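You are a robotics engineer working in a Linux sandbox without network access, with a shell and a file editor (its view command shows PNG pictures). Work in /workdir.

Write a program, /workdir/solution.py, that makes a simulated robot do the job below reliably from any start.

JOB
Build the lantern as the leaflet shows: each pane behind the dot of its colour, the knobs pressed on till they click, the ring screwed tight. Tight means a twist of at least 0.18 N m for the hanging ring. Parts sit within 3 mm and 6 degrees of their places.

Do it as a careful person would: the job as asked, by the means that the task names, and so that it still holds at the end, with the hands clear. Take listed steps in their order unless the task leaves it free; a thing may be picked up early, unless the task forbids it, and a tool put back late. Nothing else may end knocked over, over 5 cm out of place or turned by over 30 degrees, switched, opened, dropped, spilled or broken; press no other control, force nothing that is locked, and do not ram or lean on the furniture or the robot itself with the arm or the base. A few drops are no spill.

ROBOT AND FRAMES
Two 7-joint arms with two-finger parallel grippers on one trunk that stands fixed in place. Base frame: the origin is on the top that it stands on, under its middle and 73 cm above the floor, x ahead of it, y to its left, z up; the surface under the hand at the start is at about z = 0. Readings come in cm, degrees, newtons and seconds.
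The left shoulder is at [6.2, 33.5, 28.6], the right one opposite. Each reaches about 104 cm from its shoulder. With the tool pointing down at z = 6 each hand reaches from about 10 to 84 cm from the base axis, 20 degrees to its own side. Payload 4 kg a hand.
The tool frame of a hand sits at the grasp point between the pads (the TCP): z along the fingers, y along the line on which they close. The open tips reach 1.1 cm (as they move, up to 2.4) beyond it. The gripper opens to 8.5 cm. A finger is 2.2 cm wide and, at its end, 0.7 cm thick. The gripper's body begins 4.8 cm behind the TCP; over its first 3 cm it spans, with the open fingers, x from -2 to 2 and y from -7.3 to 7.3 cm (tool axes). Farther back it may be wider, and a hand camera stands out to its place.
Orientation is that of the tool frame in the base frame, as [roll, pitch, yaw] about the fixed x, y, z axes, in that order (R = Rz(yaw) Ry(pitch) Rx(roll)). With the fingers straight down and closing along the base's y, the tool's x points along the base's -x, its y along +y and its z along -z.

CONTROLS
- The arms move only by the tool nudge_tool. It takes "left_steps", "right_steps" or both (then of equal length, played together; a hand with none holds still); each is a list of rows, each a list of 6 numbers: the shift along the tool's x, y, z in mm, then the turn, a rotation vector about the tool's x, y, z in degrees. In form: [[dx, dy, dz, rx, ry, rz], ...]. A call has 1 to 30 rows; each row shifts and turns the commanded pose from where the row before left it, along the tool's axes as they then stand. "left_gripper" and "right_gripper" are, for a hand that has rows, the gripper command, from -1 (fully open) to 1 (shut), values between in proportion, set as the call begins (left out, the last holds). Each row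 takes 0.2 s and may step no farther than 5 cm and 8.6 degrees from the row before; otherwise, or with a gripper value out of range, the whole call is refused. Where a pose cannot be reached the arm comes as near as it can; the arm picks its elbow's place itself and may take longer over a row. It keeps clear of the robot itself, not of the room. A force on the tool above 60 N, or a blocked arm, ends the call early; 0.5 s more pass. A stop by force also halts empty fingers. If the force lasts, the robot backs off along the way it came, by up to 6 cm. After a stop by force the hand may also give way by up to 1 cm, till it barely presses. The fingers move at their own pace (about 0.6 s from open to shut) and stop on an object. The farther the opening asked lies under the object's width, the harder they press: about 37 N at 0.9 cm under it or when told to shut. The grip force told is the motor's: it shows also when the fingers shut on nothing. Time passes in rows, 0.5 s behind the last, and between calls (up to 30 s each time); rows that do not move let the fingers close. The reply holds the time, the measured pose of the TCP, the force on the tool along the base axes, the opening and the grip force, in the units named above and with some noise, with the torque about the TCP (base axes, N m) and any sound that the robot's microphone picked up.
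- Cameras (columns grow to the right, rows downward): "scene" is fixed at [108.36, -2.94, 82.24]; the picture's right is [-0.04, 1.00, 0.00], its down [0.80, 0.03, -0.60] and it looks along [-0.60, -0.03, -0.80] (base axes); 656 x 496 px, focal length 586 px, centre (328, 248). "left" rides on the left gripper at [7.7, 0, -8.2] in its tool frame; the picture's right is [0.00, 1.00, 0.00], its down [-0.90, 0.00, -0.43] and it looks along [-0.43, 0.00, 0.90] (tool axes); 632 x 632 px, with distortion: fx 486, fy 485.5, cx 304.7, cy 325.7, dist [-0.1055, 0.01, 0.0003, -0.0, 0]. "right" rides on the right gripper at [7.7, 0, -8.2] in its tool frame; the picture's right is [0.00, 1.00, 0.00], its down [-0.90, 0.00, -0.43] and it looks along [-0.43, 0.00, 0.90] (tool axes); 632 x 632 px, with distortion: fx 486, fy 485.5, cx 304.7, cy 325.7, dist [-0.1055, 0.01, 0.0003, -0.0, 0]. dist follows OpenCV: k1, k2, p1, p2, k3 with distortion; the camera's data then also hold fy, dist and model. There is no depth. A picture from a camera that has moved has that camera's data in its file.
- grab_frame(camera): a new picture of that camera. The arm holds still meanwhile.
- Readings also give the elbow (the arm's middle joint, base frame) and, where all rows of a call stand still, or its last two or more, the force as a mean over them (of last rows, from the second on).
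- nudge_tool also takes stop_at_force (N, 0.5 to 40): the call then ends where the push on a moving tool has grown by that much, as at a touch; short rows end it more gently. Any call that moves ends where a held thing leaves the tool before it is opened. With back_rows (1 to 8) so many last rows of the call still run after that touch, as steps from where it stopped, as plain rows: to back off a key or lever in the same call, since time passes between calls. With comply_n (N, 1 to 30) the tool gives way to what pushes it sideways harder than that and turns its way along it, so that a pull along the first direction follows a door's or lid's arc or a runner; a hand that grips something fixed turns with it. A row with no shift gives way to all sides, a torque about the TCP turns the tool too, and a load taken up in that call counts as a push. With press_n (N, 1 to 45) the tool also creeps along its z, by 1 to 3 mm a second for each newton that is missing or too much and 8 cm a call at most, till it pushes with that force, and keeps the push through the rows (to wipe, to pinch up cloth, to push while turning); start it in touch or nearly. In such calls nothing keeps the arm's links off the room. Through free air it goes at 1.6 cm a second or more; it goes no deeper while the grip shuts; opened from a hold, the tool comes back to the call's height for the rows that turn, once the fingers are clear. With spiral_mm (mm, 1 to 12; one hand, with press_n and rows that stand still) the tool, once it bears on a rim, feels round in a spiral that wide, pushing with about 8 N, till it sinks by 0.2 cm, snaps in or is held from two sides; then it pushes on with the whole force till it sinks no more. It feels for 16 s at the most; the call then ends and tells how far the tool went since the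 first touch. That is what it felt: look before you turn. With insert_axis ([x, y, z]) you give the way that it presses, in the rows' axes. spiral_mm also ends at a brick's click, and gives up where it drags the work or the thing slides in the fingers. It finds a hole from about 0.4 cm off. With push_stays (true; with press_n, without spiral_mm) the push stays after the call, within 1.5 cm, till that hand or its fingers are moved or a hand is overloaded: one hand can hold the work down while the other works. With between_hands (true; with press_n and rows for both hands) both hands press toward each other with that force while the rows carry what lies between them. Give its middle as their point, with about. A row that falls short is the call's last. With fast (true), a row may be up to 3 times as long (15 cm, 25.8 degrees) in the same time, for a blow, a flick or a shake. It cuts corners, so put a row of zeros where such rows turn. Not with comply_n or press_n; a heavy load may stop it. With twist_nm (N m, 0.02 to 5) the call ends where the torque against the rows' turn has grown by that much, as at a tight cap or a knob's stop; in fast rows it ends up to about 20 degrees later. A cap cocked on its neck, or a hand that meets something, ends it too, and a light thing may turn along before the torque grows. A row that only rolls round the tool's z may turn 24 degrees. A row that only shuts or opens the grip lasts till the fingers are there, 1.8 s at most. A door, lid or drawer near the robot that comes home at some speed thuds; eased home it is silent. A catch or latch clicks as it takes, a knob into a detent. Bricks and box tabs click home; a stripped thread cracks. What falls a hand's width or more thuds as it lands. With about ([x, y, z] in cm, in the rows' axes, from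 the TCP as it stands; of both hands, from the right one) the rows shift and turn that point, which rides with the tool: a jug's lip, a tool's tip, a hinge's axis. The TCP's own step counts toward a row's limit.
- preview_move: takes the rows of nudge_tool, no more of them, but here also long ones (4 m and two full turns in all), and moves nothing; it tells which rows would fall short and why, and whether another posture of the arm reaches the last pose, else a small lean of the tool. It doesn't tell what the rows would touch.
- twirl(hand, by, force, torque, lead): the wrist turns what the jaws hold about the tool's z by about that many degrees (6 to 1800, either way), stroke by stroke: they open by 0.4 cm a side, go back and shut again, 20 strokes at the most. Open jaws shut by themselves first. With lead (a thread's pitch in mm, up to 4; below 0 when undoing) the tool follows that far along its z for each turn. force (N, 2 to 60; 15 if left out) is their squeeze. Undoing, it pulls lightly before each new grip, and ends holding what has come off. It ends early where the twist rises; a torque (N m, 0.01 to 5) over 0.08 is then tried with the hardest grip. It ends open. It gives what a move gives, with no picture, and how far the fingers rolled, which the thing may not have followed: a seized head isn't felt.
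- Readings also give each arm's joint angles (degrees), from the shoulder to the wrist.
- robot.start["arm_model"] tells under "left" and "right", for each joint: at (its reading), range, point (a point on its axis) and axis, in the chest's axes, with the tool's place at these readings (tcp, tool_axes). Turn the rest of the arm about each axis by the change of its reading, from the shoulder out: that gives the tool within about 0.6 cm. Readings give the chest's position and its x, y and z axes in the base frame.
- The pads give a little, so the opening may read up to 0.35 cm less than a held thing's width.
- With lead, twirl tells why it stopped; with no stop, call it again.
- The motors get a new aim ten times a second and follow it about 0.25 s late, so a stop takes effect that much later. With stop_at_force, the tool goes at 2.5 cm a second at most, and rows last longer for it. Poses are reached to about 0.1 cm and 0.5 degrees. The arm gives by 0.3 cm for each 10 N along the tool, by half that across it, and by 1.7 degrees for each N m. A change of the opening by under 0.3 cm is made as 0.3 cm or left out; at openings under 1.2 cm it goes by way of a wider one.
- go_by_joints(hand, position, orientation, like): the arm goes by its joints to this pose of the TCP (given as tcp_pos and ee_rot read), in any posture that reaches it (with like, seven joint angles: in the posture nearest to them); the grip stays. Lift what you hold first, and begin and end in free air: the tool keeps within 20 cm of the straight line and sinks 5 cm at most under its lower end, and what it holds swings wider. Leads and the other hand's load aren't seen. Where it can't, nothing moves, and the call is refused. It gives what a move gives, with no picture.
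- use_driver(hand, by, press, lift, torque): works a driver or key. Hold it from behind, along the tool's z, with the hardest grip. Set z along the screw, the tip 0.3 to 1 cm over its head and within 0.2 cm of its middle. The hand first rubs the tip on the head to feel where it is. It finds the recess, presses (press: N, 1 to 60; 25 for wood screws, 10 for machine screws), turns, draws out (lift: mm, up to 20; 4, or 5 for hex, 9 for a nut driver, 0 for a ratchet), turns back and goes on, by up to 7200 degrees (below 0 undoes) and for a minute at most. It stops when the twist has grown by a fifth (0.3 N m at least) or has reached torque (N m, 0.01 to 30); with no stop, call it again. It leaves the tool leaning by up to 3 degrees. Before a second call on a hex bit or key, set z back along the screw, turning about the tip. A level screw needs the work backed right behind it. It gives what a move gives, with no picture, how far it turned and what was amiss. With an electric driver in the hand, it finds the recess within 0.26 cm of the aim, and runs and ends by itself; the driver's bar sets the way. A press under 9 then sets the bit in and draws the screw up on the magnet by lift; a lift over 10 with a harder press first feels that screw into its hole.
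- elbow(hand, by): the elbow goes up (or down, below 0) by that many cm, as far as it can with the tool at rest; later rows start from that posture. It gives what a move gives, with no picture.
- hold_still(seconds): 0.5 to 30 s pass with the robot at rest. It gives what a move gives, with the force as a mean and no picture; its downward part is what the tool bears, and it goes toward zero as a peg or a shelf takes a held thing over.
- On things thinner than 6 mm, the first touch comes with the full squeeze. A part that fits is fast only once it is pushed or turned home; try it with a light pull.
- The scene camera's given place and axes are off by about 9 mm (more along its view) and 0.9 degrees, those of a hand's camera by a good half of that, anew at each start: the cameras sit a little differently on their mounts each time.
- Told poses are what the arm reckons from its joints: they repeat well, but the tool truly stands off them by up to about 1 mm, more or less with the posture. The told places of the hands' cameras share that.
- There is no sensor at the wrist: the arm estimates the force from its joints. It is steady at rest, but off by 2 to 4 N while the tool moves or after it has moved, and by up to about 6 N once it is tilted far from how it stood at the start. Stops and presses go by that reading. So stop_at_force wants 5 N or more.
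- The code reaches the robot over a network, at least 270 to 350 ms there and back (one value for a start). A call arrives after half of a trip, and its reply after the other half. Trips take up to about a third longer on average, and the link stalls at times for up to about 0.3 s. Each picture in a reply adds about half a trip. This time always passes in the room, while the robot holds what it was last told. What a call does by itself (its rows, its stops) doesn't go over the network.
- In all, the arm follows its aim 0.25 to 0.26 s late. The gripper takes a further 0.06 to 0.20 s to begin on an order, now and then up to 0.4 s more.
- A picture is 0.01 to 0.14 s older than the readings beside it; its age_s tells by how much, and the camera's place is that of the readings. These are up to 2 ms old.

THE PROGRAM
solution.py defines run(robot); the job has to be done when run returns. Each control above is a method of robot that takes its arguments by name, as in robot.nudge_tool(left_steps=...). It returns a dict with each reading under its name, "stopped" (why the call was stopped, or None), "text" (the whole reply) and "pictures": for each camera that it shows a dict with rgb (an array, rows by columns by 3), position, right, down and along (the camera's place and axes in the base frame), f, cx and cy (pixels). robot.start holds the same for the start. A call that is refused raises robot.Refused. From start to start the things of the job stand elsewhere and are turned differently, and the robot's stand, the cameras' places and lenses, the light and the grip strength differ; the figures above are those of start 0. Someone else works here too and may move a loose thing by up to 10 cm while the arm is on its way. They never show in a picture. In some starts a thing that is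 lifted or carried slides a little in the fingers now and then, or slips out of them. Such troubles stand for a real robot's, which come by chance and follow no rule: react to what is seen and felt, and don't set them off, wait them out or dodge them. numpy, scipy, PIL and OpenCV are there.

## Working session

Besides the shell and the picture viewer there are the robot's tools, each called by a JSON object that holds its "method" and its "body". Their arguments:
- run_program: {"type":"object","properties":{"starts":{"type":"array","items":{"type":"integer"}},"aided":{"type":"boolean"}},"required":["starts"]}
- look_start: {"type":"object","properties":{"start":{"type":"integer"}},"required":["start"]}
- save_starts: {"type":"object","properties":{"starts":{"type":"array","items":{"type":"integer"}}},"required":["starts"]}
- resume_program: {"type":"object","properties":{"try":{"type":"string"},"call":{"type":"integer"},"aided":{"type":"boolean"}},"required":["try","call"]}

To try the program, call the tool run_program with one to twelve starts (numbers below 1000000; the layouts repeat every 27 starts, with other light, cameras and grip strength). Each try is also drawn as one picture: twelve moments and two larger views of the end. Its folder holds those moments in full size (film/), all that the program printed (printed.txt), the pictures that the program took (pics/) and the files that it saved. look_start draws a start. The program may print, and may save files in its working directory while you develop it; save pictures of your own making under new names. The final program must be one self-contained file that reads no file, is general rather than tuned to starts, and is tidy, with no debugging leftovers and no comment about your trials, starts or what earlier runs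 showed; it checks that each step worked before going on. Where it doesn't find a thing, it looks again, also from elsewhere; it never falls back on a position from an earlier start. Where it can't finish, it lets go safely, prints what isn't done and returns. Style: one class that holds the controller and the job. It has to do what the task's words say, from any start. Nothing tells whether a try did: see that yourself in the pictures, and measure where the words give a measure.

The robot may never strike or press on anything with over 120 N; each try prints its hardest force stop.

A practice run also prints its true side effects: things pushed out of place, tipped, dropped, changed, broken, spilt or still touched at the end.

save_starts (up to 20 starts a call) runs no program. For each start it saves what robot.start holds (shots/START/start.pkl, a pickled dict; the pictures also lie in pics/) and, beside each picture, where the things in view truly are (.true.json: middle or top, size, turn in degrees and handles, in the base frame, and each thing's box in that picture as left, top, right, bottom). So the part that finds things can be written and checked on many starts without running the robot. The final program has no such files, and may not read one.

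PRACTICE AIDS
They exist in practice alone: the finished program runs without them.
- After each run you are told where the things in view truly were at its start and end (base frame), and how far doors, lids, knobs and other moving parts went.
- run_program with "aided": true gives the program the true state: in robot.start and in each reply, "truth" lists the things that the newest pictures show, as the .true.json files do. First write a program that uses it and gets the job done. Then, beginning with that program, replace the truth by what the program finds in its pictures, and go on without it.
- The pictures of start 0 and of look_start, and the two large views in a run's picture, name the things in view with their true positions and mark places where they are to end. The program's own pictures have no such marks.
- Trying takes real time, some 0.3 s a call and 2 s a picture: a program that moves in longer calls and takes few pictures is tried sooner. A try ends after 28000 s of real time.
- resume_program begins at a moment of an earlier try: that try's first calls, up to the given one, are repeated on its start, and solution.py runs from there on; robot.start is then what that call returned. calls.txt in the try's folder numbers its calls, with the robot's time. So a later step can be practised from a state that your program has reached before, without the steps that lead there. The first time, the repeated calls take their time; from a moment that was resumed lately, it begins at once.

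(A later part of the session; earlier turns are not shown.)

```bash
cd /workdir; sed -n 1,430p src/d_job.py
```

```text
# ---------------------------------------------------------------- the job

TOUCH = 7.0
SURE = 0.5
ATTEMPTS = 14
SEARCHES = 5
WOUND = 140.0
SHOVE = 5.5
FINGER_TIP = grip(0.0, None, 0.0, 0.0, low=True)
LEANS = (0, 15, -15, 30, -30, 45, -45, 60, -60)


class LanternBuilder:
    """Finds the parts, fits them in the leaflet's order and checks each one. A step that goes wrong
    raises RuntimeError and is begun again from a new look."""

    def __init__(self, robot):
        self.robot, self.reading = robot, robot.start
        self.arms = {hand: read_arm(robot.start, hand) for hand in HANDS}
        self.mounts = {camera: np.eye(4) for camera in (*HANDS, 'scene')}
        self.tints = {camera: first_table_colour(robot.start['pictures'][camera]['rgb']) for camera in self.mounts}
        self.gains = {camera: TABLE_TINT / tint for camera, tint in self.tints.items()}
        self.hand = self.aimed = None
        self.table = SimpleNamespace(heights=np.full(GRID.shape[:2], 26.0))
        self.lookouts = []
        self.frame = None
        self.parts, self.holders = [], []
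        self.loads = {}
        self.clicked = False
        self.doubts = []

    # ------------------------------------------------------------ what is where

    @property
    def arm(self):
        return self.arms[self.hand]

    @property
    def tool(self):
        return self.tool_of(self.hand)

    @property
    def load(self):
        return self.loads.get(self.hand)

    @property
    def width(self):
        return self.reading[f'{self.hand}_grip_width']

    @property
    def joints(self):
        return np.array(self.reading[f'{self.hand}_joint angles'])

    def tool_of(self, hand):
        pose = shift(self.reading[f'{hand}_tcp_pos'])
        pose[:3, :3] = Rotation.from_euler('xyz', self.reading[f'{hand}_ee_rot'], degrees=True).as_matrix()
        return pose

    def fitted(self, kind=None):
        """The frame and the parts that sit in it, or those of one kind."""
        things = [self.frame] + [part for part in self.parts if part.seat] if self.frame else []
        return [thing for thing in things if kind is None or thing.kind is kind]

    def screens(self, *but):
        """The known things as (shape, pose) pairs, among them the other hand while it holds something."""
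        for hand, load in self.loads.items():
            load.part.pose = self.tool_of(hand) @ load.hold
        things = [thing for thing in [self.frame, *self.parts] if thing and all(thing is not other for other in but)]
        return ([(thing.kind, thing.pose) for thing in things if thing.pose is not None]
                + [(HOLDER, pose) for pose in self.holders]
                + [(gripper(load.width), self.tool_of(hand)) for hand, load in self.loads.items() if hand != self.hand])

    def obstacles(self, but=None):
        """Points that cover the known things."""
        return np.vstack([np.zeros((0, 3))] + [carry(pose, thing.skin) for thing, pose in self.screens(but)])

    def lantern_top(self):
        return max((carry(thing.pose, thing.kind.corners)[:, 2].max() for thing in self.fitted()), default=PIN_TOP)

    def update_floor(self):
        """Tells the arms how high their links have to stay over each place."""
        heights, points = self.table.heights.astype(np.float32), self.obstacles()
        np.maximum.at(heights, cells(points), points[:, 2])
        for arm in self.arms.values():
            arm.floor = cv2.dilate(heights, disc(4.5)) + LINK_RADIUS

    def nearest_hands(self, point):
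        return sorted(HANDS, key=lambda hand: np.linalg.norm(self.arms[hand].shoulder - point))

    # ------------------------------------------------------------ moving

    def call(self, control, **arguments):
        try:
            self.reading = getattr(self.robot, control)(**arguments)
        except self.robot.Refused as refusal:
            raise RuntimeError(f'a move was refused: {refusal}') from refusal
        sounds = self.reading['text'].partition('heard')[2].partition('\n')[0]
        self.clicked |= 'snap' in sounds or 'click' in sounds
        return self.reading['stopped']

    def play(self, rows, **options):
        """Plays rows with the working hand; returns why they stopped early, if they did."""
        for first in range(0, len(rows), 30):
            if self.call('nudge_tool', **{f'{self.hand}_steps': rows[first:first + 30]}, **options):
                break
        return self.reading['stopped']

    def glide(self, goal, pace, **options):
        """Moves straight toward a pose, keeping track of where the hand is told to be; tells whether
        the move was stopped."""
        offset = goal[:3, 3] - self.aimed[:3, 3]
        stopped = self.play(rows_between(self.aimed, goal, pace), **options)
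        if stopped:
            goal = between(self.aimed, goal, (self.tool - self.aimed)[:3, 3] @ offset / (offset @ offset + 1e-9))
        astray = distance(goal, self.tool) > 0.4 or np.linalg.norm(difference(goal, self.tool)[1]) > 2
        self.aimed = self.tool if astray else goal
        return bool(stopped)

    def feel(self, goal, force=TOUCH, pace=0.5):
        """Moves straight toward a pose until something resists; tells whether something did."""
        return self.glide(goal, pace, stop_at_force=force) or 'leant on' in self.reading['text']

    def move(self, goal, guarded=False):
        """Moves straight to a pose where nothing should be in the way."""
        if self.feel(goal, 10, 1.5) if guarded else self.glide(goal, 2.0):
            raise RuntimeError(f'something is in the way: {self.reading["stopped"] or "the arm touches it"}')

    def jaws(self, width):
        command = float(np.clip(1 - 2 * width / OPEN, -1, 1))
        self.play([STILL] * 3, **{f'{self.hand}_gripper': command})

    def carried(self):
        """The hand and its load as (shape, pose in the tool frame) pairs."""
        return [(gripper(self.width), np.eye(4))] + ([(self.load.part.kind, self.load.hold)] if self.load else [])

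    def way_up(self, arm, tool, height, shapes):
        """Two poses that take shapes from a tool pose up to a height: straight up as far as the arm
        goes, then in toward the shoulder. None if it cannot."""
        rise = max(0, height - min(carry(tool @ hold, thing.corners)[:, 2].min() for thing, hold in shapes))
        inward = -unit(wrist_from_shoulder(arm, tool) * [1, 1, 0])
        straight = (raised(tool, step) for step in np.linspace(rise, 0, math.ceil(rise / 2) + 1))
        pulled = (moved(tool, rise * Z + pull * inward) for pull in (0, 2, -2, 4, -4, 6, 8, 11, 14, 18, 23, 30))
        way = [next((pose for pose in poses if solve(arm, pose) is not None), None) for poses in (straight, pulled)]
        return None if way[1] is None else [tool if way[0] is None else way[0], way[1]]

    def is_clear(self, poses, shapes, points, margin):
        return all(gap(thing, pose @ hold, points) > margin
                   and headroom(thing, pose @ hold, self.table.heights) > margin
                   for pose in poses for thing, hold in shapes)

    def check_reach(self, goal):
        if solve(self.arm, goal) is None:
            raise RuntimeError('it is out of reach')

    def route(self, goal):
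        """The lowest ways up from here and from a goal between which the joints can swing freely."""
        shapes, points = self.carried(), self.obstacles(self.load and self.load.part)
        for height in np.arange(self.lantern_top() + 3, 45, 4):
            up, down = (self.way_up(self.arm, pose, height, shapes) for pose in (self.aimed, goal))
            if up and down:
                ends = solve(self.arm, up[1]), solve(self.arm, down[1])
                swing = [forward(self.arm, joints) for joints in np.linspace(*ends, 16)]
                if (all(links_clear(self.arm, joints) for _, _, joints in swing)
                        and self.is_clear([tool for tool, _, _ in swing], shapes, points, 2.0)):
                    return up, down
        raise RuntimeError('there is no free way for the arm')

    def swing(self, goal, joints, halvings=3):
        """Goes to a pose by the joints; a swing that is refused as too wide is made in halves."""
        rotation = Rotation.from_matrix(goal[:3, :3]).as_euler('xyz', degrees=True)
        try:
            stopped = self.call('go_by_joints', hand=self.hand, position=goal[:3, 3].tolist(),
                                orientation=rotation.tolist(), like=joints.tolist())
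        except RuntimeError:
            if not halvings:
                raise
            halfway = (self.joints + joints) / 2
            self.swing(forward(self.arm, halfway)[0], halfway, halvings - 1)
            self.swing(goal, joints, halvings - 1)
        else:
            self.aimed = self.tool if stopped else goal
            if stopped:
                raise RuntimeError(f'a swing was cut short: {stopped}')

    def travel(self, goal, width=None):
        """Takes the hand over everything to a pose; width is the opening with which it comes down."""
        self.check_reach(goal)
        up, down = self.route(goal)
        for pose in up:
            if distance(self.tool, pose) > 0.5:
                self.move(pose)
        self.swing(down[1], solve(self.arm, down[1]))
        if width is not None:
            self.jaws(width)
        for pose in (down[0], goal):
            if distance(self.tool, pose) > 0.5:
                self.move(pose, guarded=True)

    def park(self):
        side = np.sign(self.arm.shoulder[1])
        place = self.arm.shoulder * [1, 1, 0] + 33 * heading(42 * side) + 40 * Z
        self.travel(pose_of(place, heading(42 * side - 90), -Z))

    def use(self, hand):
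        """Makes this the working hand. The other one goes out of its way, unless it holds something."""
        if self.hand not in (hand, None) and not self.load:
            self.park()
        if self.hand != hand:
            self.hand = hand
            self.aimed = self.tool

    # ------------------------------------------------------------ looking

    def look(self, camera=None):
        camera = camera or self.hand
        picture = self.robot.grab_frame(camera=camera)['pictures'][camera]
        colour = table_colour(picture['rgb'], self.tints[camera])
        if colour is not None:
            self.gains[camera] = TABLE_TINT / colour
        told = pose_of(picture['position'], np.array(picture['down'], float), picture['along'])
        return SimpleNamespace(
            name=camera, rgb=picture['rgb'], gain=self.gains[camera], told=told, camera=told @ self.mounts[camera],
            focus=np.array([picture['f'], picture.get('fy', picture['f'])]), maps={},
            centre=np.array([picture['cx'], picture['cy']]), distortion=picture.get('dist', [0] * 5),
            screens=[(gripper(self.width).front, self.tool)] if camera == self.hand else [])

    def shown(self, thing, tool):
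        """The share of a thing that the hand's camera would see with the tool at a pose."""
        camera, points = tool @ CAMERA_MOUNT, carry(thing.pose, [point for _, point in thing.kind.core])
        rays, local = np.linspace(camera[:3, 3], points, 30), carry(inverse(camera), points)
        hidden = np.abs(local[:, :2]).max(axis=1) > 0.62 * local[:, 2]
        hidden |= np.any(rays[..., 2] < self.table.heights[cells(rays)] - 2, axis=0)
        riders = [(gripper(self.width).front, np.eye(4))] + self.carried()[1:]
        others = self.screens(thing, self.load and self.load.part)
        for screen, pose in others + [(rider, tool @ hold) for rider, hold in riders]:
            hidden |= behind(screen.body, carry(inverse(pose), camera[:3, 3]), carry(inverse(pose), points))
        return 1 - hidden.mean()

    def look_at(self, target, span, slope=75, sides=(), part=None):
        """A picture of a point from about this far and this steeply, if possible looking toward one of
        sides and with nothing in front of the part that is there."""
        options, points = [], self.obstacles(self.load and self.load.part)
        for pitch, yaw in itertools.product((slope, slope - 15, slope + 15), range(0, 360, 20)):
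            along = math.cos(math.radians(pitch)) * heading(yaw) - math.sin(math.radians(pitch)) * Z
            tool = pose_of(target - span * along, heading(yaw), along) @ inverse(CAMERA_MOUNT)
            cost = strain(self.arm, tool)
            if cost < math.inf and self.is_clear([tool], self.carried(), points, 2.5):
                swing = np.abs(solve(self.arm, tool) - self.joints).max()
                detour = min((angle(heading(yaw), heading(side)) + swing / 8 for side in sides), default=swing)
                hidden = 1 - self.shown(part, tool) if part else 0
                options.append((cost + abs(pitch - slope) / 20 + detour / 90 + 3 * hidden, tool))
        if not options:
            return []
        self.travel(min(options, key=lambda option: option[0])[1])
        return [self.look()]

    def look_round(self, target, span, slope, sides, part=None):
        """Pictures of a point from several sides, counted from the shoulder's."""
        return [view for side in sides
                for view in self.look_at(target, span, slope, [bearing(target - self.arm.shoulder) + side], part)]

    def look_over_table(self, slope=85):
        """Pictures of the whole table from above."""
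        views = []
        for point in sorted(self.lookouts, key=lambda p: (self.nearest_hands(p)[0] != self.hand, abs(p[1]), p[0])):
            self.use(self.nearest_hands(point)[0])
            views += self.look_at(point, 46, slope)
        return views

    def calibrate(self):
        """Finds how the working hand's camera sits on its mount, from pictures of the frame."""
        for _ in range(3):
            middle = self.frame.pose[:3, 3] + 7 * Z
            views = (self.look_round(middle, 28, 85, (120,)) + self.look_round(middle, 36, 55, (60, 0, -60))
                     + self.look_round(middle, 27, 70, (-120, 180)))
            found = [(view, *self.sight_frame(view)) for view in views]
            found = [(view, pose) for view, pose, quality in found if quality > SURE]
            if len(found) < 4:
                self.find_frame(self.look_over_table())
                continue
            base = levelled(found[-1][1], 0)
            matches = [match_edges(view, FRAME, pose, 0.1, []) for view, pose in found]

            def errors(values):
                mount, pose = shift(values[:3]) @ turn(values[3:6]), moved(base, values[6:9], values[9:])
                return [misfit(match, pose, match.view.told @ mount) for match in matches]

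            values = np.zeros(12)
            for scale in (50, 10, 3, 1.5):
                values = robust_fit(lambda v: np.concatenate(errors(v)), np.concatenate([m.weight for m in matches]),
                                    values, (0.6, 0.6, 0.6, 0.6, 0.6, 0.6, 2, 2, 0.03, 0.1, 0.1, 5), scale)
            self.frame.pose = levelled(moved(base, values[6:9], values[9:]), 0)
            if all(np.average(np.abs(e), weights=m.weight) < 2.0 for e, m in zip(errors(values), matches)):
                self.mounts[self.hand] = shift(values[:3]) @ turn(values[3:6])
                return views
        raise RuntimeError(f'the {self.hand} camera could not be calibrated')

    def sight_frame(self, view):
        """The frame's pose as a single picture of a camera that may sit askew shows it."""
        grid = window(self.frame.pose[:3, 3], 15) if self.frame else GRID
        poses = guesses(layers([view], grid, []), grid, FRAME, self.table.top[cells(grid)], (0.0,))[:3]
        pose, quality = max((fit([view], FRAME, pose, (1, 1, 1, 1, 1, 5), []) for pose in poses),
                            key=lambda found: found[1], default=(None, 0.0))
        return (nearest_alike(FRAME, pose, self.frame.pose) if self.frame and quality else pose), quality

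    def find_frame(self, views):
        self.frame = None
        pose, quality = max(map(self.sight_frame, views), key=lambda found: found[1], default=(None, 0.0))
        if quality < SURE:
            raise RuntimeError('the frame is nowhere to be seen')
        self.frame = SimpleNamespace(kind=FRAME, pose=levelled(pose, 0), seat=None, sure=True)

    def spot(self, part, views, grid):
        """Looks for a loose part in pictures; tells whether it shows."""
        region = (self.table.top & (self.table.heights < 2))[cells(grid)]
        fallen = part.tries > 0
        screens = [(CAGE if fallen and thing is FRAME else thing, pose) for thing, pose in self.screens(part)]
        pose, quality = detect(views, part.kind, grid, region, screens, fallen) if views else (None, 0.0)
        part.sure = quality > SURE
        if part.sure:
            part.pose = pose
            if part.kind.holder is HOLDER and tilt(pose) < 5 and pose[2, 3] < BOARD + 0.4:
                self.holders.append(pose)
        return part.sure

    def survey(self):
        """Maps the table, calibrates both hand cameras and finds the frame and the parts."""
        self.update_floor()
        for hand in HANDS:
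            self.use(hand)
        self.park()
        views = [self.look('scene')]
        self.table.top = chart(views, []).top
        lattice = [np.array([x, y, 0.0]) for x in range(20, 90, 20) for y in range(-50, 50, 20)]
        self.lookouts = [point for point in lattice if self.table.top[cells(point)]]
        views += self.look_over_table()
        self.find_frame(views[1:])
        self.table = chart(views, self.screens())
        self.update_floor()
        for hand in (self.hand, OTHER[self.hand]):
            self.use(hand)
            self.calibrate()
        for view in views:
            view.camera = view.told @ self.mounts[view.name]
        self.holders = []
        self.parts = [SimpleNamespace(kind=place.kind, pose=None, sure=False, origin=None, goal=None, seat=None,
                                      tries=0, misses=0, tried=[]) for place in SEATS]
        for part in sorted(self.parts, key=lambda part: -len(part.kind.skin)):
            self.spot(part, views[1:], GRID)
        self.table = chart(views, self.screens())

    def search(self, part):
        """Finds a loose part: round its last place, then anywhere on the table. Each search that fails is
        followed by one from other sides."""
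        if part.pose is not None:
            point, sides = part.pose[:3, 3] * [1, 1, 0] + 3 * Z, np.array([0, 100, -100]) + 50 * part.misses
            self.use(self.nearest_hands(point)[0])
            self.jaws(OPEN)
            if self.spot(part, self.look_round(point, 32, 70 - 5 * part.misses, sides), window(point, 20)):
                return
        if not self.spot(part, self.look_over_table(85 - 8 * part.misses), GRID):
            part.misses += 1
            raise RuntimeError('it is nowhere to be seen')

    def track(self, views):
        """Finds the lantern in pictures, also if it has been moved; tells whether it shows."""
        before, kind = self.frame.pose, ROOFED_FRAME if self.fitted(ROOF) else FRAME

        def screens(pose, *kinds_left_out):
            return self.screens(*self.fitted()) + [(thing.kind, pose @ inverse(before) @ thing.pose)
                                                   for thing in self.fitted() if thing.kind not in kinds_left_out]

        def fit_from(pose):
            return fit(views, kind, pose, (1, 1, 0.1, 0.15, 0.15, 5), screens(pose, FRAME, ROOF), reach=0.5)

        def turned_right(pose):
            """The eight sides look alike but for the dots and the pins."""
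            turns = [nearest_alike(FRAME, pose @ turn(Z, yaw), before) for yaw in (0, 45, 90, 135)]
            return max(turns, key=lambda pose: agreement(views, FRAME, pose, screens(pose, FRAME), doubt=60)
                       - angle(pose[:3, 0], before[:3, 0]) / 500)

        pose, quality = fit_from(levelled(before, 0))
        if quality < SURE:
            grid = window(before[:3, 3], 25)
            layer = layers(views, grid, [(self.load.part.kind, self.load.part.pose)] if self.load else [])
            for guess in guesses(layer, grid, kind, np.linalg.norm(grid - before[:3, 3], axis=-1) < 13, (0.0,))[:4]:
                guess = fit_from(turned_right(fit_from(guess)[0]))[0]
                borne = agreement(views, kind, guess, screens(guess, FRAME, ROOF), doubt=60)
                if borne > quality + 0.1:
                    pose, quality = guess, borne
        self.frame.sure = quality > 0.35
        if self.frame.sure:
            for thing in self.fitted():
                thing.pose = pose @ inverse(before) @ thing.pose
        return self.frame.sure

    def find_lantern(self):
        for side in (0, 90, -90, 180):
            if self.track(self.look_round(self.frame.pose[:3, 3] + 10 * Z, 42, 75, (side,)) or [self.look()]):
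                return
        raise RuntimeError('the lantern is nowhere to be seen')

    def holding(self):
        return bool(self.load) and self.width > self.load.width - 0.18

    def check_hold(self, view):
        """Measures how the load sits in the fingers, which may have let it slide or swing. Of a pane that
        is held by its faces the camera sees only the edge, which does not tell a slide."""
        part, tool = self.load.part, self.tool
        if not self.holding():
            raise RuntimeError('it has slipped out of the fingers')
        screens = self.screens(part)
        pads = tool @ shift((finger_reach(self.load.width) - 0.8) * Z)
        across, _, along = 0.05 + 0.4 * np.abs(tool[2, :3])
        firm = fit([view], part.kind, part.pose, (0.002, 0.04, 0.002, 0.25, 0.01, 0.5), screens, pads, 0.2)
        slid = fit([view], part.kind, firm[0], (across, 0.02, along, 0.1, 2, 0.3), screens, pads)
        edge_on = part.kind in PANES.values() and self.load.way.closing is Y
        has_slid = not edge_on and slid[1] > max(firm[1] + 0.1, 0.55) and distance(slid[0], firm[0]) > 0.3
        pose, quality = slid if has_slid else firm
        if quality > 0.3:
            self.load.hold = inverse(tool) @ pose

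    # ------------------------------------------------------------ planning

    def closings(self, part, way):
        """The nearly level lines along which the fingers may close on a part."""
        if way.closing is not None:
            lines = [sign * part.pose[:3, :3] @ way.closing for sign in (1, -1)]
```

```bash
cd /workdir; sed -n 430,830p src/d_job.py
```

```text
            lines = [sign * part.pose[:3, :3] @ way.closing for sign in (1, -1)]
        elif stands(part.pose):
            lines = [unit(np.cross(part.pose[:3, 2], heading(yaw))) for yaw in range(0, 360, 15)]
        else:
            lines = [sign * unit(np.cross(part.pose[:3, 2], Z)) for sign in (1, -1)]
        return [line for line in lines if abs(line[2]) < 0.5]

    def lowered(self, part, way, tool):
        """A grasp with the tips kept above the table, or None if the pads then miss the part."""
        lowest = carry(part.pose, part.kind.corners)[:, 2].min()
        tool = raised(tool, max(0.0, lowest + 0.03 - carry(tool, gripper(way.width).tips)[:, 2].min()))
        contacts = carry(inverse(tool) @ part.pose, way.height * Z + np.outer([-0.4, 0.4], way.width * way.closing))
        on_pads = contacts[:, 2].max() < finger_reach(way.width) - 0.08 and np.abs(contacts[:, 0]).max() < 0.8
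        return tool if on_pads else None

    def grasps(self, part):
        """Ways to hold a part as it lies: (cost, grip, tool pose), the plainest first."""
        upright, axis, found = stands(part.pose), part.pose[:3, 2], []
        for rank, way in enumerate(part.kind.grips):
            if way.lying and upright:
                continue
            asides = (0, 0.55, -0.55, 0.7, -0.7) if way.low else (0, 0.4, -0.4, 0.75, -0.75)
            slants = (0, 25, -25) if way.closing is None and not upright else (0,)
            for closing, lean, slant in itertools.product(self.closings(part, way), LEANS, slants):
                at = pose_of(carry(part.pose, way.height * Z), closing, -axis if upright else -Z)
                at = moved(at, 0, slant * axis)
                oddness = 0.5 * rank + abs(lean) / (12 if way.low else 30) + abs(slant) / 12
                for aside, cover in itertools.product(asides, {way.cover} if way.low else {way.cover, 0.25}):
                    tool = at @ turn(Y, lean) @ shift([-aside, 0, cover - finger_reach(way.width)])
                    tool = self.lowered(part, way, tool) if way.low else tool
                    if tool is not None:
                        found.append((oddness + abs(aside) + 0.5 * (cover < way.cover), way, tool))
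        return sorted(found, key=lambda grasp: grasp[0])

    def pick_cost(self, arm, part, way, tool, points):
        """How awkward it is to take a part with the tool at a pose; infinite if that cannot be done."""
        tips = carry(tool, gripper(way.width).tips)
        lowest = carry(part.pose, part.kind.corners)[:, 2].min()
        above = carry(inverse(part.pose), tips)[:, 2] if stands(part.pose) else tips[:, 2] - lowest
        if not way.low and above.min() < 0.05 or headroom(gripper(way.width), tool, self.table.heights) < -0.15:
            return math.inf
        wide = gripper(way.width + 1.6)
        room = min(gap(wide, pose, points) for pose in (tool, backed(tool, 2.5), backed(tool, 5), raised(tool, 4)))
        if room < 0.25 or gap(gripper(way.width + 0.4), tool, carry(part.pose, part.kind.skin)) < 0:
            return math.inf
        cost = max(strain(arm, pose) for pose in (tool, backed(tool, 5), raised(tool, 4)))
        if cost < math.inf:
            shapes = [(wide, np.eye(4)), (part.kind, inverse(tool) @ part.pose)]
            up = self.way_up(arm, tool, self.lantern_top() + 3, shapes)
            if not up or not self.is_clear([between(*up, share) for share in (0.25, 0.5, 0.75)], shapes, points, 0.8):
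                return math.inf
        for old_way, old in part.tried:
            if old_way is way and abs(tool[:3, 1] @ old[:3, 1]) > 0.8:
                cost += 1.0 + 0.7 * (angle(tool[:3, 2], old[:3, 2]) < 10)
        return cost + float(ramp(room, 2.0, 0.0)) + 2.5 * (headroom(wide, tool, self.table.boards) < -0.3)

    def stances(self, part, hold, way, goal):
        """The poses in which a held part may be put on a goal. The tool leans only so far, and leaves the
        top free for a hand that is to take over."""
        place, lean = self.place_of(goal), angle(hold[2, :3], -Z)
        if not stands(place):
            top_free = lean > 81 and way.height < part.kind.grips[0].height - 0.3
            return [place] if goal.onward is None or top_free else []
        if way.closing is Z or goal.host and lean > (8 if part.kind is RING else 50):
            return []
        if part.kind.symmetry and goal.host is FRAME or part.kind in PANES.values():
            return [place @ turn(Z, yaw) for yaw in range(0, 360, part.kind.symmetry)]
        return [place @ turn(Z, yaw - bearing(hold[1, :3])) for yaw in np.arange(0, 360, 22.5)]

    def placing(self, arm, part, hold, way, goals):
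        """The best of the goals for a held part: (cost, goal, part's pose), or None."""
        points, wide, best = self.obstacles(part), gripper(way.width + 0.7), None
        leeway = 0.12 if self.load else 0.0
        for goal in goals:
            for pose in self.stances(part, hold, way, goal):
                tool = raised(pose, way.early * bool(goal.host)) @ inverse(hold)
                height = headroom(gripper(way.width), tool, self.table.heights)
                if height < -0.3 - leeway:
                    continue
                room = min(gap(wide, at, points) for at in (tool, raised(tool, 2), raised(tool, 5), backed(tool, 3)))
                cost = goal.toll + ramp(room, 1.5, 0.0) + ramp(height, 0.0, -0.3) + ((180 - tilt(tool)) / 70) ** 2
                if room > 0.08 - leeway and cost < (best[0] if best else math.inf):
                    hover = raised(pose @ inverse(hold), self.hover_height(goal))
                    cost += max(strain(arm, at) for at in (tool, hover, backed(tool, 3)))
                    if cost < math.inf and goal.host and part.kind is RING:
                        cost += abs(arm.spin * solve(arm, tool)[6] + WOUND) / 60
                    if cost < (best[0] if best else math.inf):
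                        best = cost, goal, pose
        return best

    def place_of(self, goal):
        """The base-frame pose of a seat in the lantern, or of a spot on the table."""
        if goal.host is None:
            return goal.pose
        host = self.fitted(goal.host)[0]
        return host.pose @ (inverse(host.seat.pose) if host.seat else np.eye(4)) @ goal.pose

    def hover_height(self, goal):
        return max(goal.depth + 2, self.lantern_top() + 1.2 - goal.pose[2, 3]) if goal.host else 5.0

    def plan(self, part, goals, hand):
        """The plainest way for a hand to take a part so that it can be put on one of the goals, or None."""
        arm, points, placings, best = self.arms[hand], self.obstacles(part), {}, None
        for cost, way, tool in self.grasps(part):
            if best and cost > max(best.plain, best.cost - 0.6):
                break
            hold = inverse(tool) @ part.pose
            telling = hold[:3] if part.kind.symmetry or not stands(goals[0].pose) else hold[:3, 2:]
            key = id(way), tuple(telling.round(1).flat)
            off_axis = part.kind is RING and goals[0].host and abs(hold[0, 3]) > 0.1
            if placings.get(key, True) is None or off_axis or not self.stances(part, hold, way, goals[0]):
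                continue
            plain, cost = cost, cost + self.pick_cost(arm, part, way, tool, points)
            if cost < (best.cost if best else math.inf):
                if key not in placings:
                    placings[key] = self.placing(arm, part, hold, way, goals)
                if placings[key] and cost + placings[key][0] < (best.cost if best else math.inf):
                    best = SimpleNamespace(plain=plain, cost=cost + placings[key][0], hand=hand, way=way, hold=hold,
                                           goals=goals, pose=part.pose)
        return best

    def choose(self, part, seats):
        """A plan that takes a part to a seat, or else to the other hand or onto its foot, or else lays it
        within easier reach; or None. A plan that has failed three times gives way to the next."""
        hands, kind, lies = self.nearest_hands(part.pose[:3, 3]), part.kind, not stands(part.pose)
        options = [(seats, hand) for hand in hands]
        if lies and kind in PASSED_ON:
            options += [(self.meetings(hand, part), hand) for hand in hands]
        elif kind not in PANES.values():
            options += [(self.free_spots(hand, kind, part.pose, True), hand) for hand in hands]
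        if lies:
            options += [(self.free_spots(hand, kind, part.pose, False), hand) for hand in hands]
        poses = [part.pose, part.pose @ UPSIDE_DOWN] if lies and kind in PANES.values() else [part.pose]
        worn_out = len(part.tried) // 3
        for goals, hand in options:
            plans = [plan for part.pose in poses if (plan := goals and self.plan(part, goals, hand))]
            if plans and not worn_out:
                return min(plans, key=lambda plan: plan.cost)
            worn_out -= bool(plans)
        return None

    def meetings(self, giver, part):
        """Goals in free air, best low over bare table, where a hand can hold a part out to the other one."""
        taker, way, points = self.arms[OTHER[giver]], part.kind.grips[0], self.obstacles(part)
        grasp = shift([0, 0, finger_reach(way.width) - way.cover]) @ turn(Y, 180) @ shift(-way.height * Z)
        hand, goals = [(gripper(way.width + 1.6), np.eye(4))], []
        for x, y, z, yaw in itertools.product((35, 47, 59), (-14, 0, 14), (13, 22, 31), (60, 90, 120)):
            side, point = heading(yaw * np.sign(taker.shoulder[1])), np.array([x, y, z], float)
            pose = pose_of(point, Z, 1.1 * side + Z) @ shift(-way.height * Z)
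            giving = pose_of(pose[:3, 3], pose[:3, 0], -pose[:3, 1])
            toll, spin = min((strain(taker, pose @ turn(Z, spin) @ inverse(grasp)), spin) for spin in (0, 180))
            onward = grasp @ turn(Z, spin)
            tools = [backed(tool, length) for tool in (pose @ inverse(onward), giving) for length in (0, 8)]
            if toll < math.inf and self.is_clear(tools, hand, points, 2.5) and self.is_clear(
                    [pose], [(part.kind, np.eye(4))], points, 2.5):
                toll += strain(taker, backed(tools[0], 5)) + z / 30 + 0.4 * (not self.table.bare[cells(point)])
                ease = min(strain(self.arms[giver], giving @ turn(Z, roll)) for roll in (0, 180))
                goals += [(toll + ease, seat(None, part.kind, pose @ half, toll=toll, onward=onward @ half))
                          for half in (turn(Z, 0), turn(Z, 180))]
        return [goal for cost, goal in sorted(goals, key=lambda found: found[0])[:12] if cost < math.inf]

    def ways_out(self, part):
        """The directions in which a part is free to slide, first those that lead to open table in easy reach."""
        points, inland, found = self.obstacles(part), ndimage.distance_transform_edt(self.table.top) * CELL, []
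        for along in map(heading, range(0, 360, 15)):
            path = [moved(part.pose, step * along) for step in np.linspace(0, SHOVE, 5)]
            gaps = [gap(part.kind, pose, points) for pose in path]
            heights = [headroom(part.kind, pose, self.table.heights) for pose in path]
            corners = carry(path[-1], part.kind.corners)
            free = min(gaps) > min(gaps[0] - 0.1, 0.4) and gaps[-1] > 0.4 and min(heights) > heights[0] - 0.25
            if free and (margin := inland[cells(corners + 1.5 * along)].min()) > 1.5:
                room = min(np.linalg.norm(points[:, None, :2] - corners[:, :2], axis=-1).min(), margin + 2, 7)
                reach = min(np.linalg.norm((corners.mean(axis=0) - arm.shoulder)[:2]) for arm in self.arms.values())
                brushes = min(headroom(part.kind, pose, self.table.boards) for pose in path[2:]) < -0.3
                found.append((0.2 * abs(reach - 50) - room + 2 * brushes, along))
        return [along for _, along in sorted(found, key=lambda way: way[0])]

    def pushers(self, part, along):
        """The ways to set the shut fingers behind a part and push it: (cost, hand, tool pose)."""
        points, corners, found = self.obstacles(part), carry(part.pose, part.kind.corners), []
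        middle = corners.mean(axis=0)
        start = middle - (1.8 + np.max((middle - corners) @ along)) * along
        for hand, yaw, lean in itertools.product(HANDS, range(0, 360, 45), (0, 20, -20, 40, -40)):
            tool = backed(pose_of(start, heading(bearing(along) + yaw), -Z) @ turn(Y, lean), finger_reach(0))
            tool = raised(tool, corners[:, 2].min() + 0.12 - carry(tool, gripper(0).tips)[:, 2].min())
            path = [moved(tool, step * along) for step in np.linspace(0, SHOVE + 1.8, 4)]
            if min(gap(gripper(0), pose, points) for pose in path) > 0.3:
                arm = self.arms[hand]
                cost = self.pick_cost(arm, part, FINGER_TIP, tool, points) + strain(arm, path[-1])
                found.append((cost + abs(lean) / 30 + 0.5 * bool(yaw % 180), hand, tool))
        return [pusher for pusher in found if pusher[0] < math.inf]

    def free_spots(self, hand, kind, origin, upright):
        """Goals on bare table within easy reach of a hand: for a part to stand, or to lie as it did at
        its origin, but turned so that the hand can come at it aslant from its top."""
        free, arm, points = self.table.bare.copy(), self.arms[hand], self.obstacles()
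        free[cells(points)] = False
        free[(GRID[..., 0] < 18) | (np.abs(GRID[..., 1]) > 50)] = False
        room = ndimage.distance_transform_edt(free) * CELL
        reach = np.linalg.norm(GRID[..., :2] - arm.shoulder[:2], axis=-1)
        size = np.linalg.norm(np.ptp(kind.corners, axis=0)[:2 if upright else 3]) / 2
        merit = np.minimum(room, size + 7) - 0.2 * np.abs(reach - 52) - 100 * (room < size + 1)
        merit -= 0.05 * np.linalg.norm(GRID - origin[:3, 3], axis=-1)

        def awkwardness(pose):
            top = heading(bearing(pose[:3, 2]))
            tool = pose_of(pose[:3, 3] + 3 * Z, np.cross(Z, top), -top - Z)
            return min(strain(arm, tool) + 3 * ramp(gap(gripper(4), tool, points), 1.5, 0), 3)

        goals = []
        for _ in range(7 if upright else 3):
            point = GRID[np.unravel_index(np.argmax(merit), merit.shape)]
            if merit.max() < -50:
                break
            merit[np.linalg.norm(GRID - point, axis=-1) < 10] = -200
            for pose in [np.eye(4)] if upright else spun(origin, 360, 30):
                corners = carry(pose, kind.corners)
                pose = moved(pose, point - [*corners.mean(axis=0)[:2], corners[:, 2].min()])
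                goals.append(seat(None, kind, pose, toll=0.05 * len(goals) if upright else awkwardness(pose)))
        return goals

    # ------------------------------------------------------------ handling

    def refine(self, part, views):
        """Corrects a loose part's pose from pictures, the last of which has to show it still there."""
        if views:
            pose, quality = fit_at_rest(views, part.kind, part.pose, self.screens(part))
            latest = agreement(views[-1:], part.kind, pose, with_holder(part.kind, pose, self.screens(part)), 0.2)
            if min(quality, latest) < 0.4 or distance(pose, part.pose) > 1.5:
                part.sure = False
                raise RuntimeError('it is not where it was seen before')
            part.pose = nearest_alike(part.kind, pose, part.pose)
        return part.pose

    def take(self, part, plan):
        """Grasps a part after two more looks at it, and lifts it."""
        part.pose, tool = plan.pose, plan.pose @ inverse(plan.hold)
        part.tried.append((plan.way, tool))
        self.use(plan.hand)
        self.jaws(OPEN)
        across = [bearing(sign * tool[:3, 1]) for sign in (1, -1)]
        middle = carry(part.pose, part.kind.corners.mean(axis=0))
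        views = self.look_at(middle, 30, (55, 65, 75)[part.tries % 3], across, part)
        self.travel(backed(self.refine(part, views) @ inverse(plan.hold), 5), width=plan.way.width + 1.6)
        part.origin = self.refine(part, views + [self.look()])
        self.clasp(part, plan.way, part.pose, plan.hold)
        self.move(moved(self.aimed, 3 * (part.pose[:3, 2] if stands(part.pose) else Z)), guarded=True)
        under_eaves = self.fitted(ROOF) and distance(part.origin, self.frame.pose) < 10
        if under_eaves:
            self.move(backed(self.aimed, 5), guarded=True)

    def clasp(self, part, way, pose, hold):
        """Takes hold of a part at a pose, from close by."""
        tool = pose @ inverse(hold)
        self.check_reach(tool)
        self.move(backed(tool, 2.5), guarded=True)
        if trouble := self.grasp(way, tool):
            self.jaws(way.width + 1.6)
            self.move(backed(self.aimed, 3))
            raise RuntimeError(trouble)
        hold = inverse(self.tool) @ pose
        hold[1, 3] -= carry(hold, way.height * Z)[1]
        self.loads[self.hand] = SimpleNamespace(part=part, hold=hold, way=way, width=self.width)

    def grasp(self, way, tool):
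        """Brings the fingers round a part and shuts them; returns what went wrong, if anything did."""
        if self.feel(tool) or way.low and self.feel(raised(tool, -0.6), pace=0.1):
            if (tool[:3, 3] - self.tool[:3, 3]) @ tool[:3, 2] > 0.3:
                return 'the fingers met something'
            self.move(raised(self.aimed, 0.03 + finger_reach(way.width) - finger_reach(self.width)))
        self.jaws(way.width - 1.0)
        return None if max(way.width - 0.5, 0.12) < self.width < way.width + 0.35 else 'the fingers missed it'

    def shove(self, part):
        """Pushes a part that cannot be grasped where it lies a little way, with the shut finger tips."""
        part.sure, part.tried = False, []
        if part.kind.holder and stands(part.pose):
            raise RuntimeError('it cannot be grasped')
        for along in self.ways_out(part):
            if pushers := self.pushers(part, along):
                _, hand, tool = min(pushers, key=lambda pusher: pusher[0])
                self.use(hand)
                self.travel(backed(tool, 2.5), width=0)
                if self.feel(tool, pace=0.25):
                    self.move(raised(self.aimed, 0.15))
                self.feel(moved(self.aimed, (SHOVE + 1.8) * along), 9)
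                self.move(moved(self.aimed, 3 * Z - along))
                part.pose = moved(part.pose, SHOVE * along)
                return
        raise RuntimeError('it can neither be grasped nor pushed')

    def release(self, retreat=3):
        """Opens the fingers a little and draws the hand back."""
        load = self.loads.pop(self.hand)
        load.part.pose = self.tool @ load.hold
        self.jaws(max(load.width + 0.7, 1.3))
        self.move(backed(self.aimed, retreat))

    def best_place(self, goals):
        """The goal that suits the load best, and the load's pose there."""
        best = self.placing(self.arm, self.load.part, self.load.hold, self.load.way, goals)
        if not best:
            raise RuntimeError('no place for it can be reached')
        return best[1:]

    def hand_over(self, goals):
        """Holds the load out in the air, where the other hand takes it by its top."""
        part, giver = self.load.part, self.hand
        goal, pose = self.best_place(goals)
        self.travel(pose @ inverse(self.load.hold))
        self.check_hold(self.look())
        way, pose = part.kind.grips[0], self.tool @ self.load.hold
        self.use(OTHER[giver])
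        self.travel(backed(pose @ inverse(goal.onward), 5), width=way.width + 1.6)
        seen, quality = fit([self.look()], part.kind, pose, (0.1, 0.1, 0.1, 1, 1, 1), self.screens(part), reach=0.5)
        self.clasp(part, way, seen if quality > 0.4 else pose, goal.onward)
        self.use(giver)
        self.release(8)
        self.use(OTHER[giver])

    def set_down(self, goals):
        """Puts the load on a spot of the table."""
        part = self.load.part
        (goal, pose), part.goal = self.best_place(goals), None
        self.travel(raised(pose @ inverse(self.load.hold), goal.depth + 1))
        self.check_hold(self.look())
        tool = pose @ inverse(self.load.hold)
        self.approach(raised(tool, goal.depth + 0.3))
        if self.slide_on(goal, tool) > 1.5 and part.kind.holder is HOLDER:
            raise RuntimeError('it does not go into its holder')
        self.release()
        part.pose = pose

    def lookout(self, hover):
        """A pose near one over the lantern from which the camera sees the lantern past the load."""
        poses = [moved(hover, height * Z - back * hover[:3, 0] * [1, 1, 0])
                 for height in (4, 9, 14) for back in (6, 3, 9, 0, -1.5, -3, 1.5)]
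        landmark = (self.fitted(ROOF) or [self.frame])[0]
        return max([pose for pose in poses if strain(self.arm, pose) < math.inf] + [hover],
                   key=lambda pose: min(self.shown(landmark, pose), 0.3))

    def aim(self, goals):
        """Brings the load just over one of the seats; returns the tool's pose on that seat."""
        part = self.load.part
        for _ in range(4):
            goal, pose = self.best_place(goals)
            part.goal, self.clicked = goal, False
            spin, before = inverse(self.place_of(goal)) @ pose, self.frame.pose
            hover = raised(pose @ inverse(self.load.hold), self.hover_height(goal))
            views = []
            self.travel(self.lookout(hover))
            for height in (goal.depth + 1.0, goal.depth + 0.3):
                views.append(self.look())
                self.check_hold(views[-1])
                if not self.track(views):
                    self.find_lantern()
                    break
                if distance(before, self.frame.pose) > 1.5 or angle(before[:3, 0], self.frame.pose[:3, 0]) > 5:
                    break
                tool = self.place_of(goal) @ spin @ inverse(self.load.hold)
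                if len(views) == 1:
                    self.move(raised(tool, self.hover_height(goal)), guarded=True)
                self.approach(raised(tool, height))
            else:
                return tool
        raise RuntimeError('the lantern does not stay put')

    def approach(self, tool):
        """Lowers the load to just over its place; if it hangs lower than it seemed, it is eased off again."""
        if self.feel(tool, 10, 1.5):
            self.move(raised(self.aimed, 0.6))

    def slide_on(self, goal, tool):
        """Lowers the load onto its seat, feeling round if it lands on a rim; returns how far it stays above it."""
        end = goal.host and self.load.way.early or -0.4
        self.feel(raised(tool, end), pace=0.25 if goal.depth < 5 else 0.45)
        if (self.tool - tool)[2, 3] > min(goal.caught, goal.depth - 0.13) and self.holding():
            self.press(8, spiral_mm=3)
            self.aimed = self.tool
            self.feel(raised(self.aimed, (tool - self.aimed)[2, 3] + end), pace=0.25)
        if not self.holding():
            raise RuntimeError('it has slipped out of the fingers')
        return (self.tool - tool)[2, 3]

    def press(self, force, rows=(STILL,) * 5, **options):
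        """Presses straight down with a force while rows play; returns why they stopped early, if they did."""
        return self.play(list(rows), press_n=force, insert_axis=(-self.tool[2, :3]).tolist(), **options)

    def lift_off(self):
        """Takes the hand up from what it has pressed on, which lets it find its commanded pose again."""
        self.play(rows_between(self.tool, raised(self.tool, 5), 2.0))
        self.aimed = self.tool

    # ------------------------------------------------------------ fastening

    def push_home(self, part, forces):
        """Presses on a part's top with the shut finger tips, harder and harder until it clicks; returns
        how high above its seat they leave it."""
        top, points = carry(part.pose, part.kind.top), self.obstacles(part)
        home = carry(self.place_of(part.goal), part.kind.top)[2]
        options, travel = [], max(0.0, top[2] - home) + 0.4
```

```bash
cd /workdir; sed -n 830,1100p src/d_job.py; python3 - <<'E'
from PIL import Image, ImageDraw
R='runs/033_start50006/pics/'
names=['565_left','568_left','573_left','588_left','594_left','601_left','604_left','609_left','614_left','620_left','631_left','635_left']
W=Image.new('RGB',(4*400,3*400))
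for i,n in enumerate(names):
    im=Image.open(R+n+'.png').convert('RGB').resize((400,400))
    ImageDraw.Draw(im).text((5,5),n,fill=(255,0,0))
    W.paste(im,(400*(i%4),400*(i//4)))
W.save('tmp/s.png')
E
```

```text
        options, travel = [], max(0.0, top[2] - home) + 0.4
        for hand, yaw, lean in itertools.product(HANDS, range(0, 360, 30), (0, 10, -10, 20, -20)):
            tool = backed(pose_of(top, heading(yaw), -Z) @ turn(Y, lean), finger_reach(0))
            room = gap(gripper(0), raised(tool, -travel), points)
            if room > 0.1:
                cost = max(strain(self.arms[hand], raised(tool, height)) for height in (0, 6)) + abs(lean) / 15
                swing = angle(tool[:3, 0], self.tool[:3, 0]) / 200 if hand == self.hand else 1.5
                options.append((cost + swing + float(ramp(room, 1.5, 0.0)), hand, tool))
        cost, hand, tool = min(options, key=lambda option: option[0], default=(math.inf, None, None))
        if cost == math.inf:
            raise RuntimeError('its top cannot be reached')
        self.use(hand)
        self.travel(raised(tool, 2), width=0)
        self.feel(raised(tool, -travel), pace=0.25)
        for force in forces:
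            self.press_straight(force)
        height = carry(self.tool, gripper(0).tips)[:, 2].min() - home
        self.lift_off()
        return height

    def press_straight(self, force):
        """Presses down until something clicks. The arm bends under the load, so the hand steps aside from
        whatever pushes it sideways."""
        rows = [STILL] * 4
        for _ in range(5):
            if not self.clicked:
                self.press(force, rows)
                aside = heading(bearing(self.reading[f'{self.hand}_ft_force'])) @ self.tool[:3, :3]
                rows = [(1.5 * aside).tolist() + STILL[3:]] + [STILL] * 3

    def twist_borne(self):
        """Turns the ring on by small steps; returns by how much the torque drops when the jaws let it go."""
        def torque():
            self.call('hold_still', seconds=0.5)
            return self.reading[f'{self.hand}_wrist_torque'][2]

        self.jaws(4.0)
        slack = torque()
        self.jaws(0)
        for _ in range(6):
            self.press(6, rolls(2.5, 2.5))
            if (loaded := torque()) > slack + 0.36:
                break
        self.jaws(4.0)
        return loaded - torque()

    def screw_tight(self):
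        """Screws the held ring down, half a turn at a time, until it bears the twist asked for."""
        load, level = self.loads.pop(self.hand), self.tool[2, 3]
        self.press(6, rolls(WOUND - self.arm.spin * self.joints[6], 6), twist_nm=0.8)
        for _ in range(30):
            if self.arm.spin * self.joints[6] > WOUND - 20:
                level -= 0.05
                self.jaws(4.0)
                self.play([[0, 0, -10 * max(0.0, level - 0.6 - self.tool[2, 3]), 0, 0, 0]] + rolls(-180, 15))
            self.jaws(0)
            if self.width < 0.3:
                self.jaws(4.0)
                self.lift_off()
                raise RuntimeError('it has not caught the thread')
            stopped = self.press(6, rolls(WOUND - self.arm.spin * self.joints[6], 6.5), twist_nm=0.4)
            if stopped and self.twist_borne() > 0.24 and self.twist_borne() > 0.24:
                break
        else:
            self.doubts.append('the ring did not get tight')
        load.part.pose = self.tool @ load.hold
        self.jaws(4.0)
        self.lift_off()

    def sits(self, part, views):
        """Finds a part on or over its seat, if it shows there; tells whether it sits right. It takes more
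        than one picture to tell how high it is."""
        self.track(views or [self.look()])
        place = shift(self.place_of(part.goal)[:3, 3]) @ turn(Z, bearing(part.pose[:3, 0]))
        heights = np.arange(0, part.goal.depth + 0.3, 0.6) if len(views) > 1 else [0]
        slack = (0.3, 0.3, 0.5, 5, 5, 5) if len(views) > 1 else (0.2, 0.2, 0.05, 2, 2, 3)
        pose, quality = max((fit(views, part.kind, raised(place, height), slack, self.screens(part), reach=0.4)
                             for height in heights if views), key=lambda found: found[1], default=(None, 0.0))
        part.sure = quality > 0.35
        if part.sure:
            part.pose = pose
        return part.sure and distance(pose, place) < 0.35 and tilt(pose) < min(6, 30 / part.kind.top[2])

    def inspect(self, part):
        """Looks from several sides whether a part sits on its seat."""
        top = carry(self.place_of(part.goal), part.kind.top)
        return self.sits(part, self.look_round(top, 27, 50, (60, -60), part))

    def secure(self, part, felt_home):
        """Checks a part that was let go on its seat, and presses it home where that is needed."""
        sits = felt_home and self.sits(part, [self.look()]) or self.inspect(part)
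        if part.sure and part.kind is KNOB:
            for _ in range(2):
                if not self.clicked:
                    self.push_home(part, (24, 34, 44))
                    sits = self.clicked or self.inspect(part)
            if sits and not self.clicked:
                self.doubts.append('a knob did not click')
        elif part.sure and not sits and part.kind in (CANDLE, *PANES.values()):
            felt_home = abs(self.push_home(part, (18,))) < 0.2
            sits = self.inspect(part) or felt_home and part.sure and distance(part.pose, self.place_of(part.goal)) < 0.6
        place = self.place_of(part.goal)
        if not sits and part.sure and part.kind in (CANDLE, KNOB, RING) and distance(part.pose, place) < 0.6:
            self.doubts.append(f'the {part.kind.name} may not be quite home')
        elif not sits:
            part.goal = None
            raise RuntimeError('it does not sit right')
        part.seat = part.goal
        part.pose = moved(place, (part.pose - place)[:3, 3] * [1, 1, 0]) if part.kind is CANDLESTICK else place

    # ------------------------------------------------------------ the steps

    def deliver(self, part, seats):
        """Takes a part to one of the seats and lets it go there, or moves it so that the next try can;
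        tells whether it was felt to go all the way down."""
        if not part.sure:
            self.search(part)
        plan = len(part.tried) < 6 and self.choose(part, seats)
        if not plan:
            self.shove(part)
            return False
        self.take(part, plan)
        if plan.goals[0].onward is not None:
            self.hand_over(plan.goals)
        elif plan.goals is not seats:
            self.set_down(plan.goals)
            part.tried = []
            return False
        for aside in (0, 0, 0.5, -0.5, 0.9, -0.9) if part.kind in PANES.values() else (0, 0, 0, 0):
            tool = self.aim(seats)
            if aside:
                tool = moved(tool, aside * self.place_of(part.goal)[:3, 0])
                self.move(moved(self.aimed, (tool - self.aimed)[:3, 3] * [1, 1, 0]), guarded=True)
            short = self.slide_on(part.goal, tool)
            if short < part.goal.caught:
                if part.kind is RING:
                    self.screw_tight()
                else:
                    self.release()
                return short < 0.35 or part.kind in (KNOB, RING)
            self.move(raised(self.aimed, 2))
        raise RuntimeError('it does not go onto its seat')

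    def install(self, part, step):
        """One try at fitting a part; one that was last over its seat is looked for there."""
        self.update_floor()
        if not self.frame.sure:
            self.find_lantern()
        felt_home = not part.goal and self.deliver(part, self.seats_for(part, step))
        if part.goal:
            self.secure(part, felt_home)

    def refuges(self, part):
        """Where a held part may be put down: where it came from, in an empty holder or on a free spot."""
        kind, loose = part.kind, [other.pose for other in self.parts if other is not part and other.pose is not None]
        if kind.holder is HOLDER:
            upright = [seat(None, kind, pose, toll=0.3) for pose in self.holders
                       if all(distance(pose, other) > 2 for other in loose)]
        else:
            upright = self.free_spots(self.hand, kind, part.origin, True)
        lying = [] if stands(part.origin) else self.free_spots(self.hand, kind, part.origin, False)
        return [seat(None, kind, part.origin)] + upright + lying

    def lay_aside(self):
        """Lowers the load as it is held until it touches the table at a free spot."""
        part = self.load.part
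        for spot in self.free_spots(self.hand, part.kind, shift(part.pose[:3, 3]) @ turn(X, 90), False):
            tool = moved(self.aimed, (spot.pose - part.pose)[:3, 3] * [1, 1, 0])
            if strain(self.arm, tool) < math.inf:
                return self.travel(tool)

    def let_go(self):
        """Leaves the fingers empty: a part that is still in them is put back, or on a free spot."""
        for hand in list(self.loads):
            self.use(hand)
            part = self.load.part
            for _ in range(2):
                if self.holding():
                    self.attempt(part.kind.name, self.set_down, self.refuges(part))
            if self.holding():
                self.attempt(part.kind.name, self.lay_aside)
                self.feel(raised(self.aimed, -60), pace=1.0)
                part.sure, part.goal = False, None
                self.release()
            elif self.load:
                part.pose, part.sure = self.tool @ self.loads.pop(hand).hold, False
                if part.goal and np.linalg.norm((part.pose - self.place_of(part.goal))[:2, 3]) > 2.5:
                    part.goal = None

    def seats_for(self, part, step):
        taken = [id(other.goal) for other in self.parts if other is not part]
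        return [place for place in SEATS if place.step == step and place.kind is part.kind and id(place) not in taken]

    def turn_of(self, part):
        """The order within a step: parts that lie go first, then the nearest; troublesome ones wait."""
        if part.pose is None:
            return True, part.tries // 3, True, math.inf
        reach = min(np.linalg.norm(arm.shoulder - part.pose[:3, 3]) for arm in self.arms.values())
        return not part.goal, part.tries // 3, stands(part.pose), reach

    def attempt(self, subject, action, *arguments):
        """Carries out an action; tells whether it ran to its end, and prints why if it did not."""
        try:
            action(*arguments)
        except Exception as trouble:
            print(f'{subject}: {trouble}')
            return False
        return True

    def build(self):
        """Fits the parts step by step, as far as that can be done."""
        for step in sorted({place.step for place in SEATS}):
            while waiting := [part for part in self.parts if not part.seat and self.seats_for(part, step)]:
                part = min(waiting, key=self.turn_of)
                part.tries += 1
                if part.tries > ATTEMPTS or part.misses >= SEARCHES:
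                    return
                if not self.attempt(part.kind.name, self.install, part, step):
                    self.attempt('letting go', self.let_go)

    def run(self):
        if any(self.attempt('survey', self.survey) for _ in range(3)):
            self.build()
        self.attempt('standing back', self.park)
        missing = [part.kind.name for part in self.parts if not part.seat] if self.parts else ['all parts']
        for doubt in self.doubts:
            print(f'Not sure: {doubt}.')
        print(f'Not fitted: {", ".join(missing)}.' if missing else 'All parts are fitted.')


def run(robot):
    LanternBuilder(robot).run()
```

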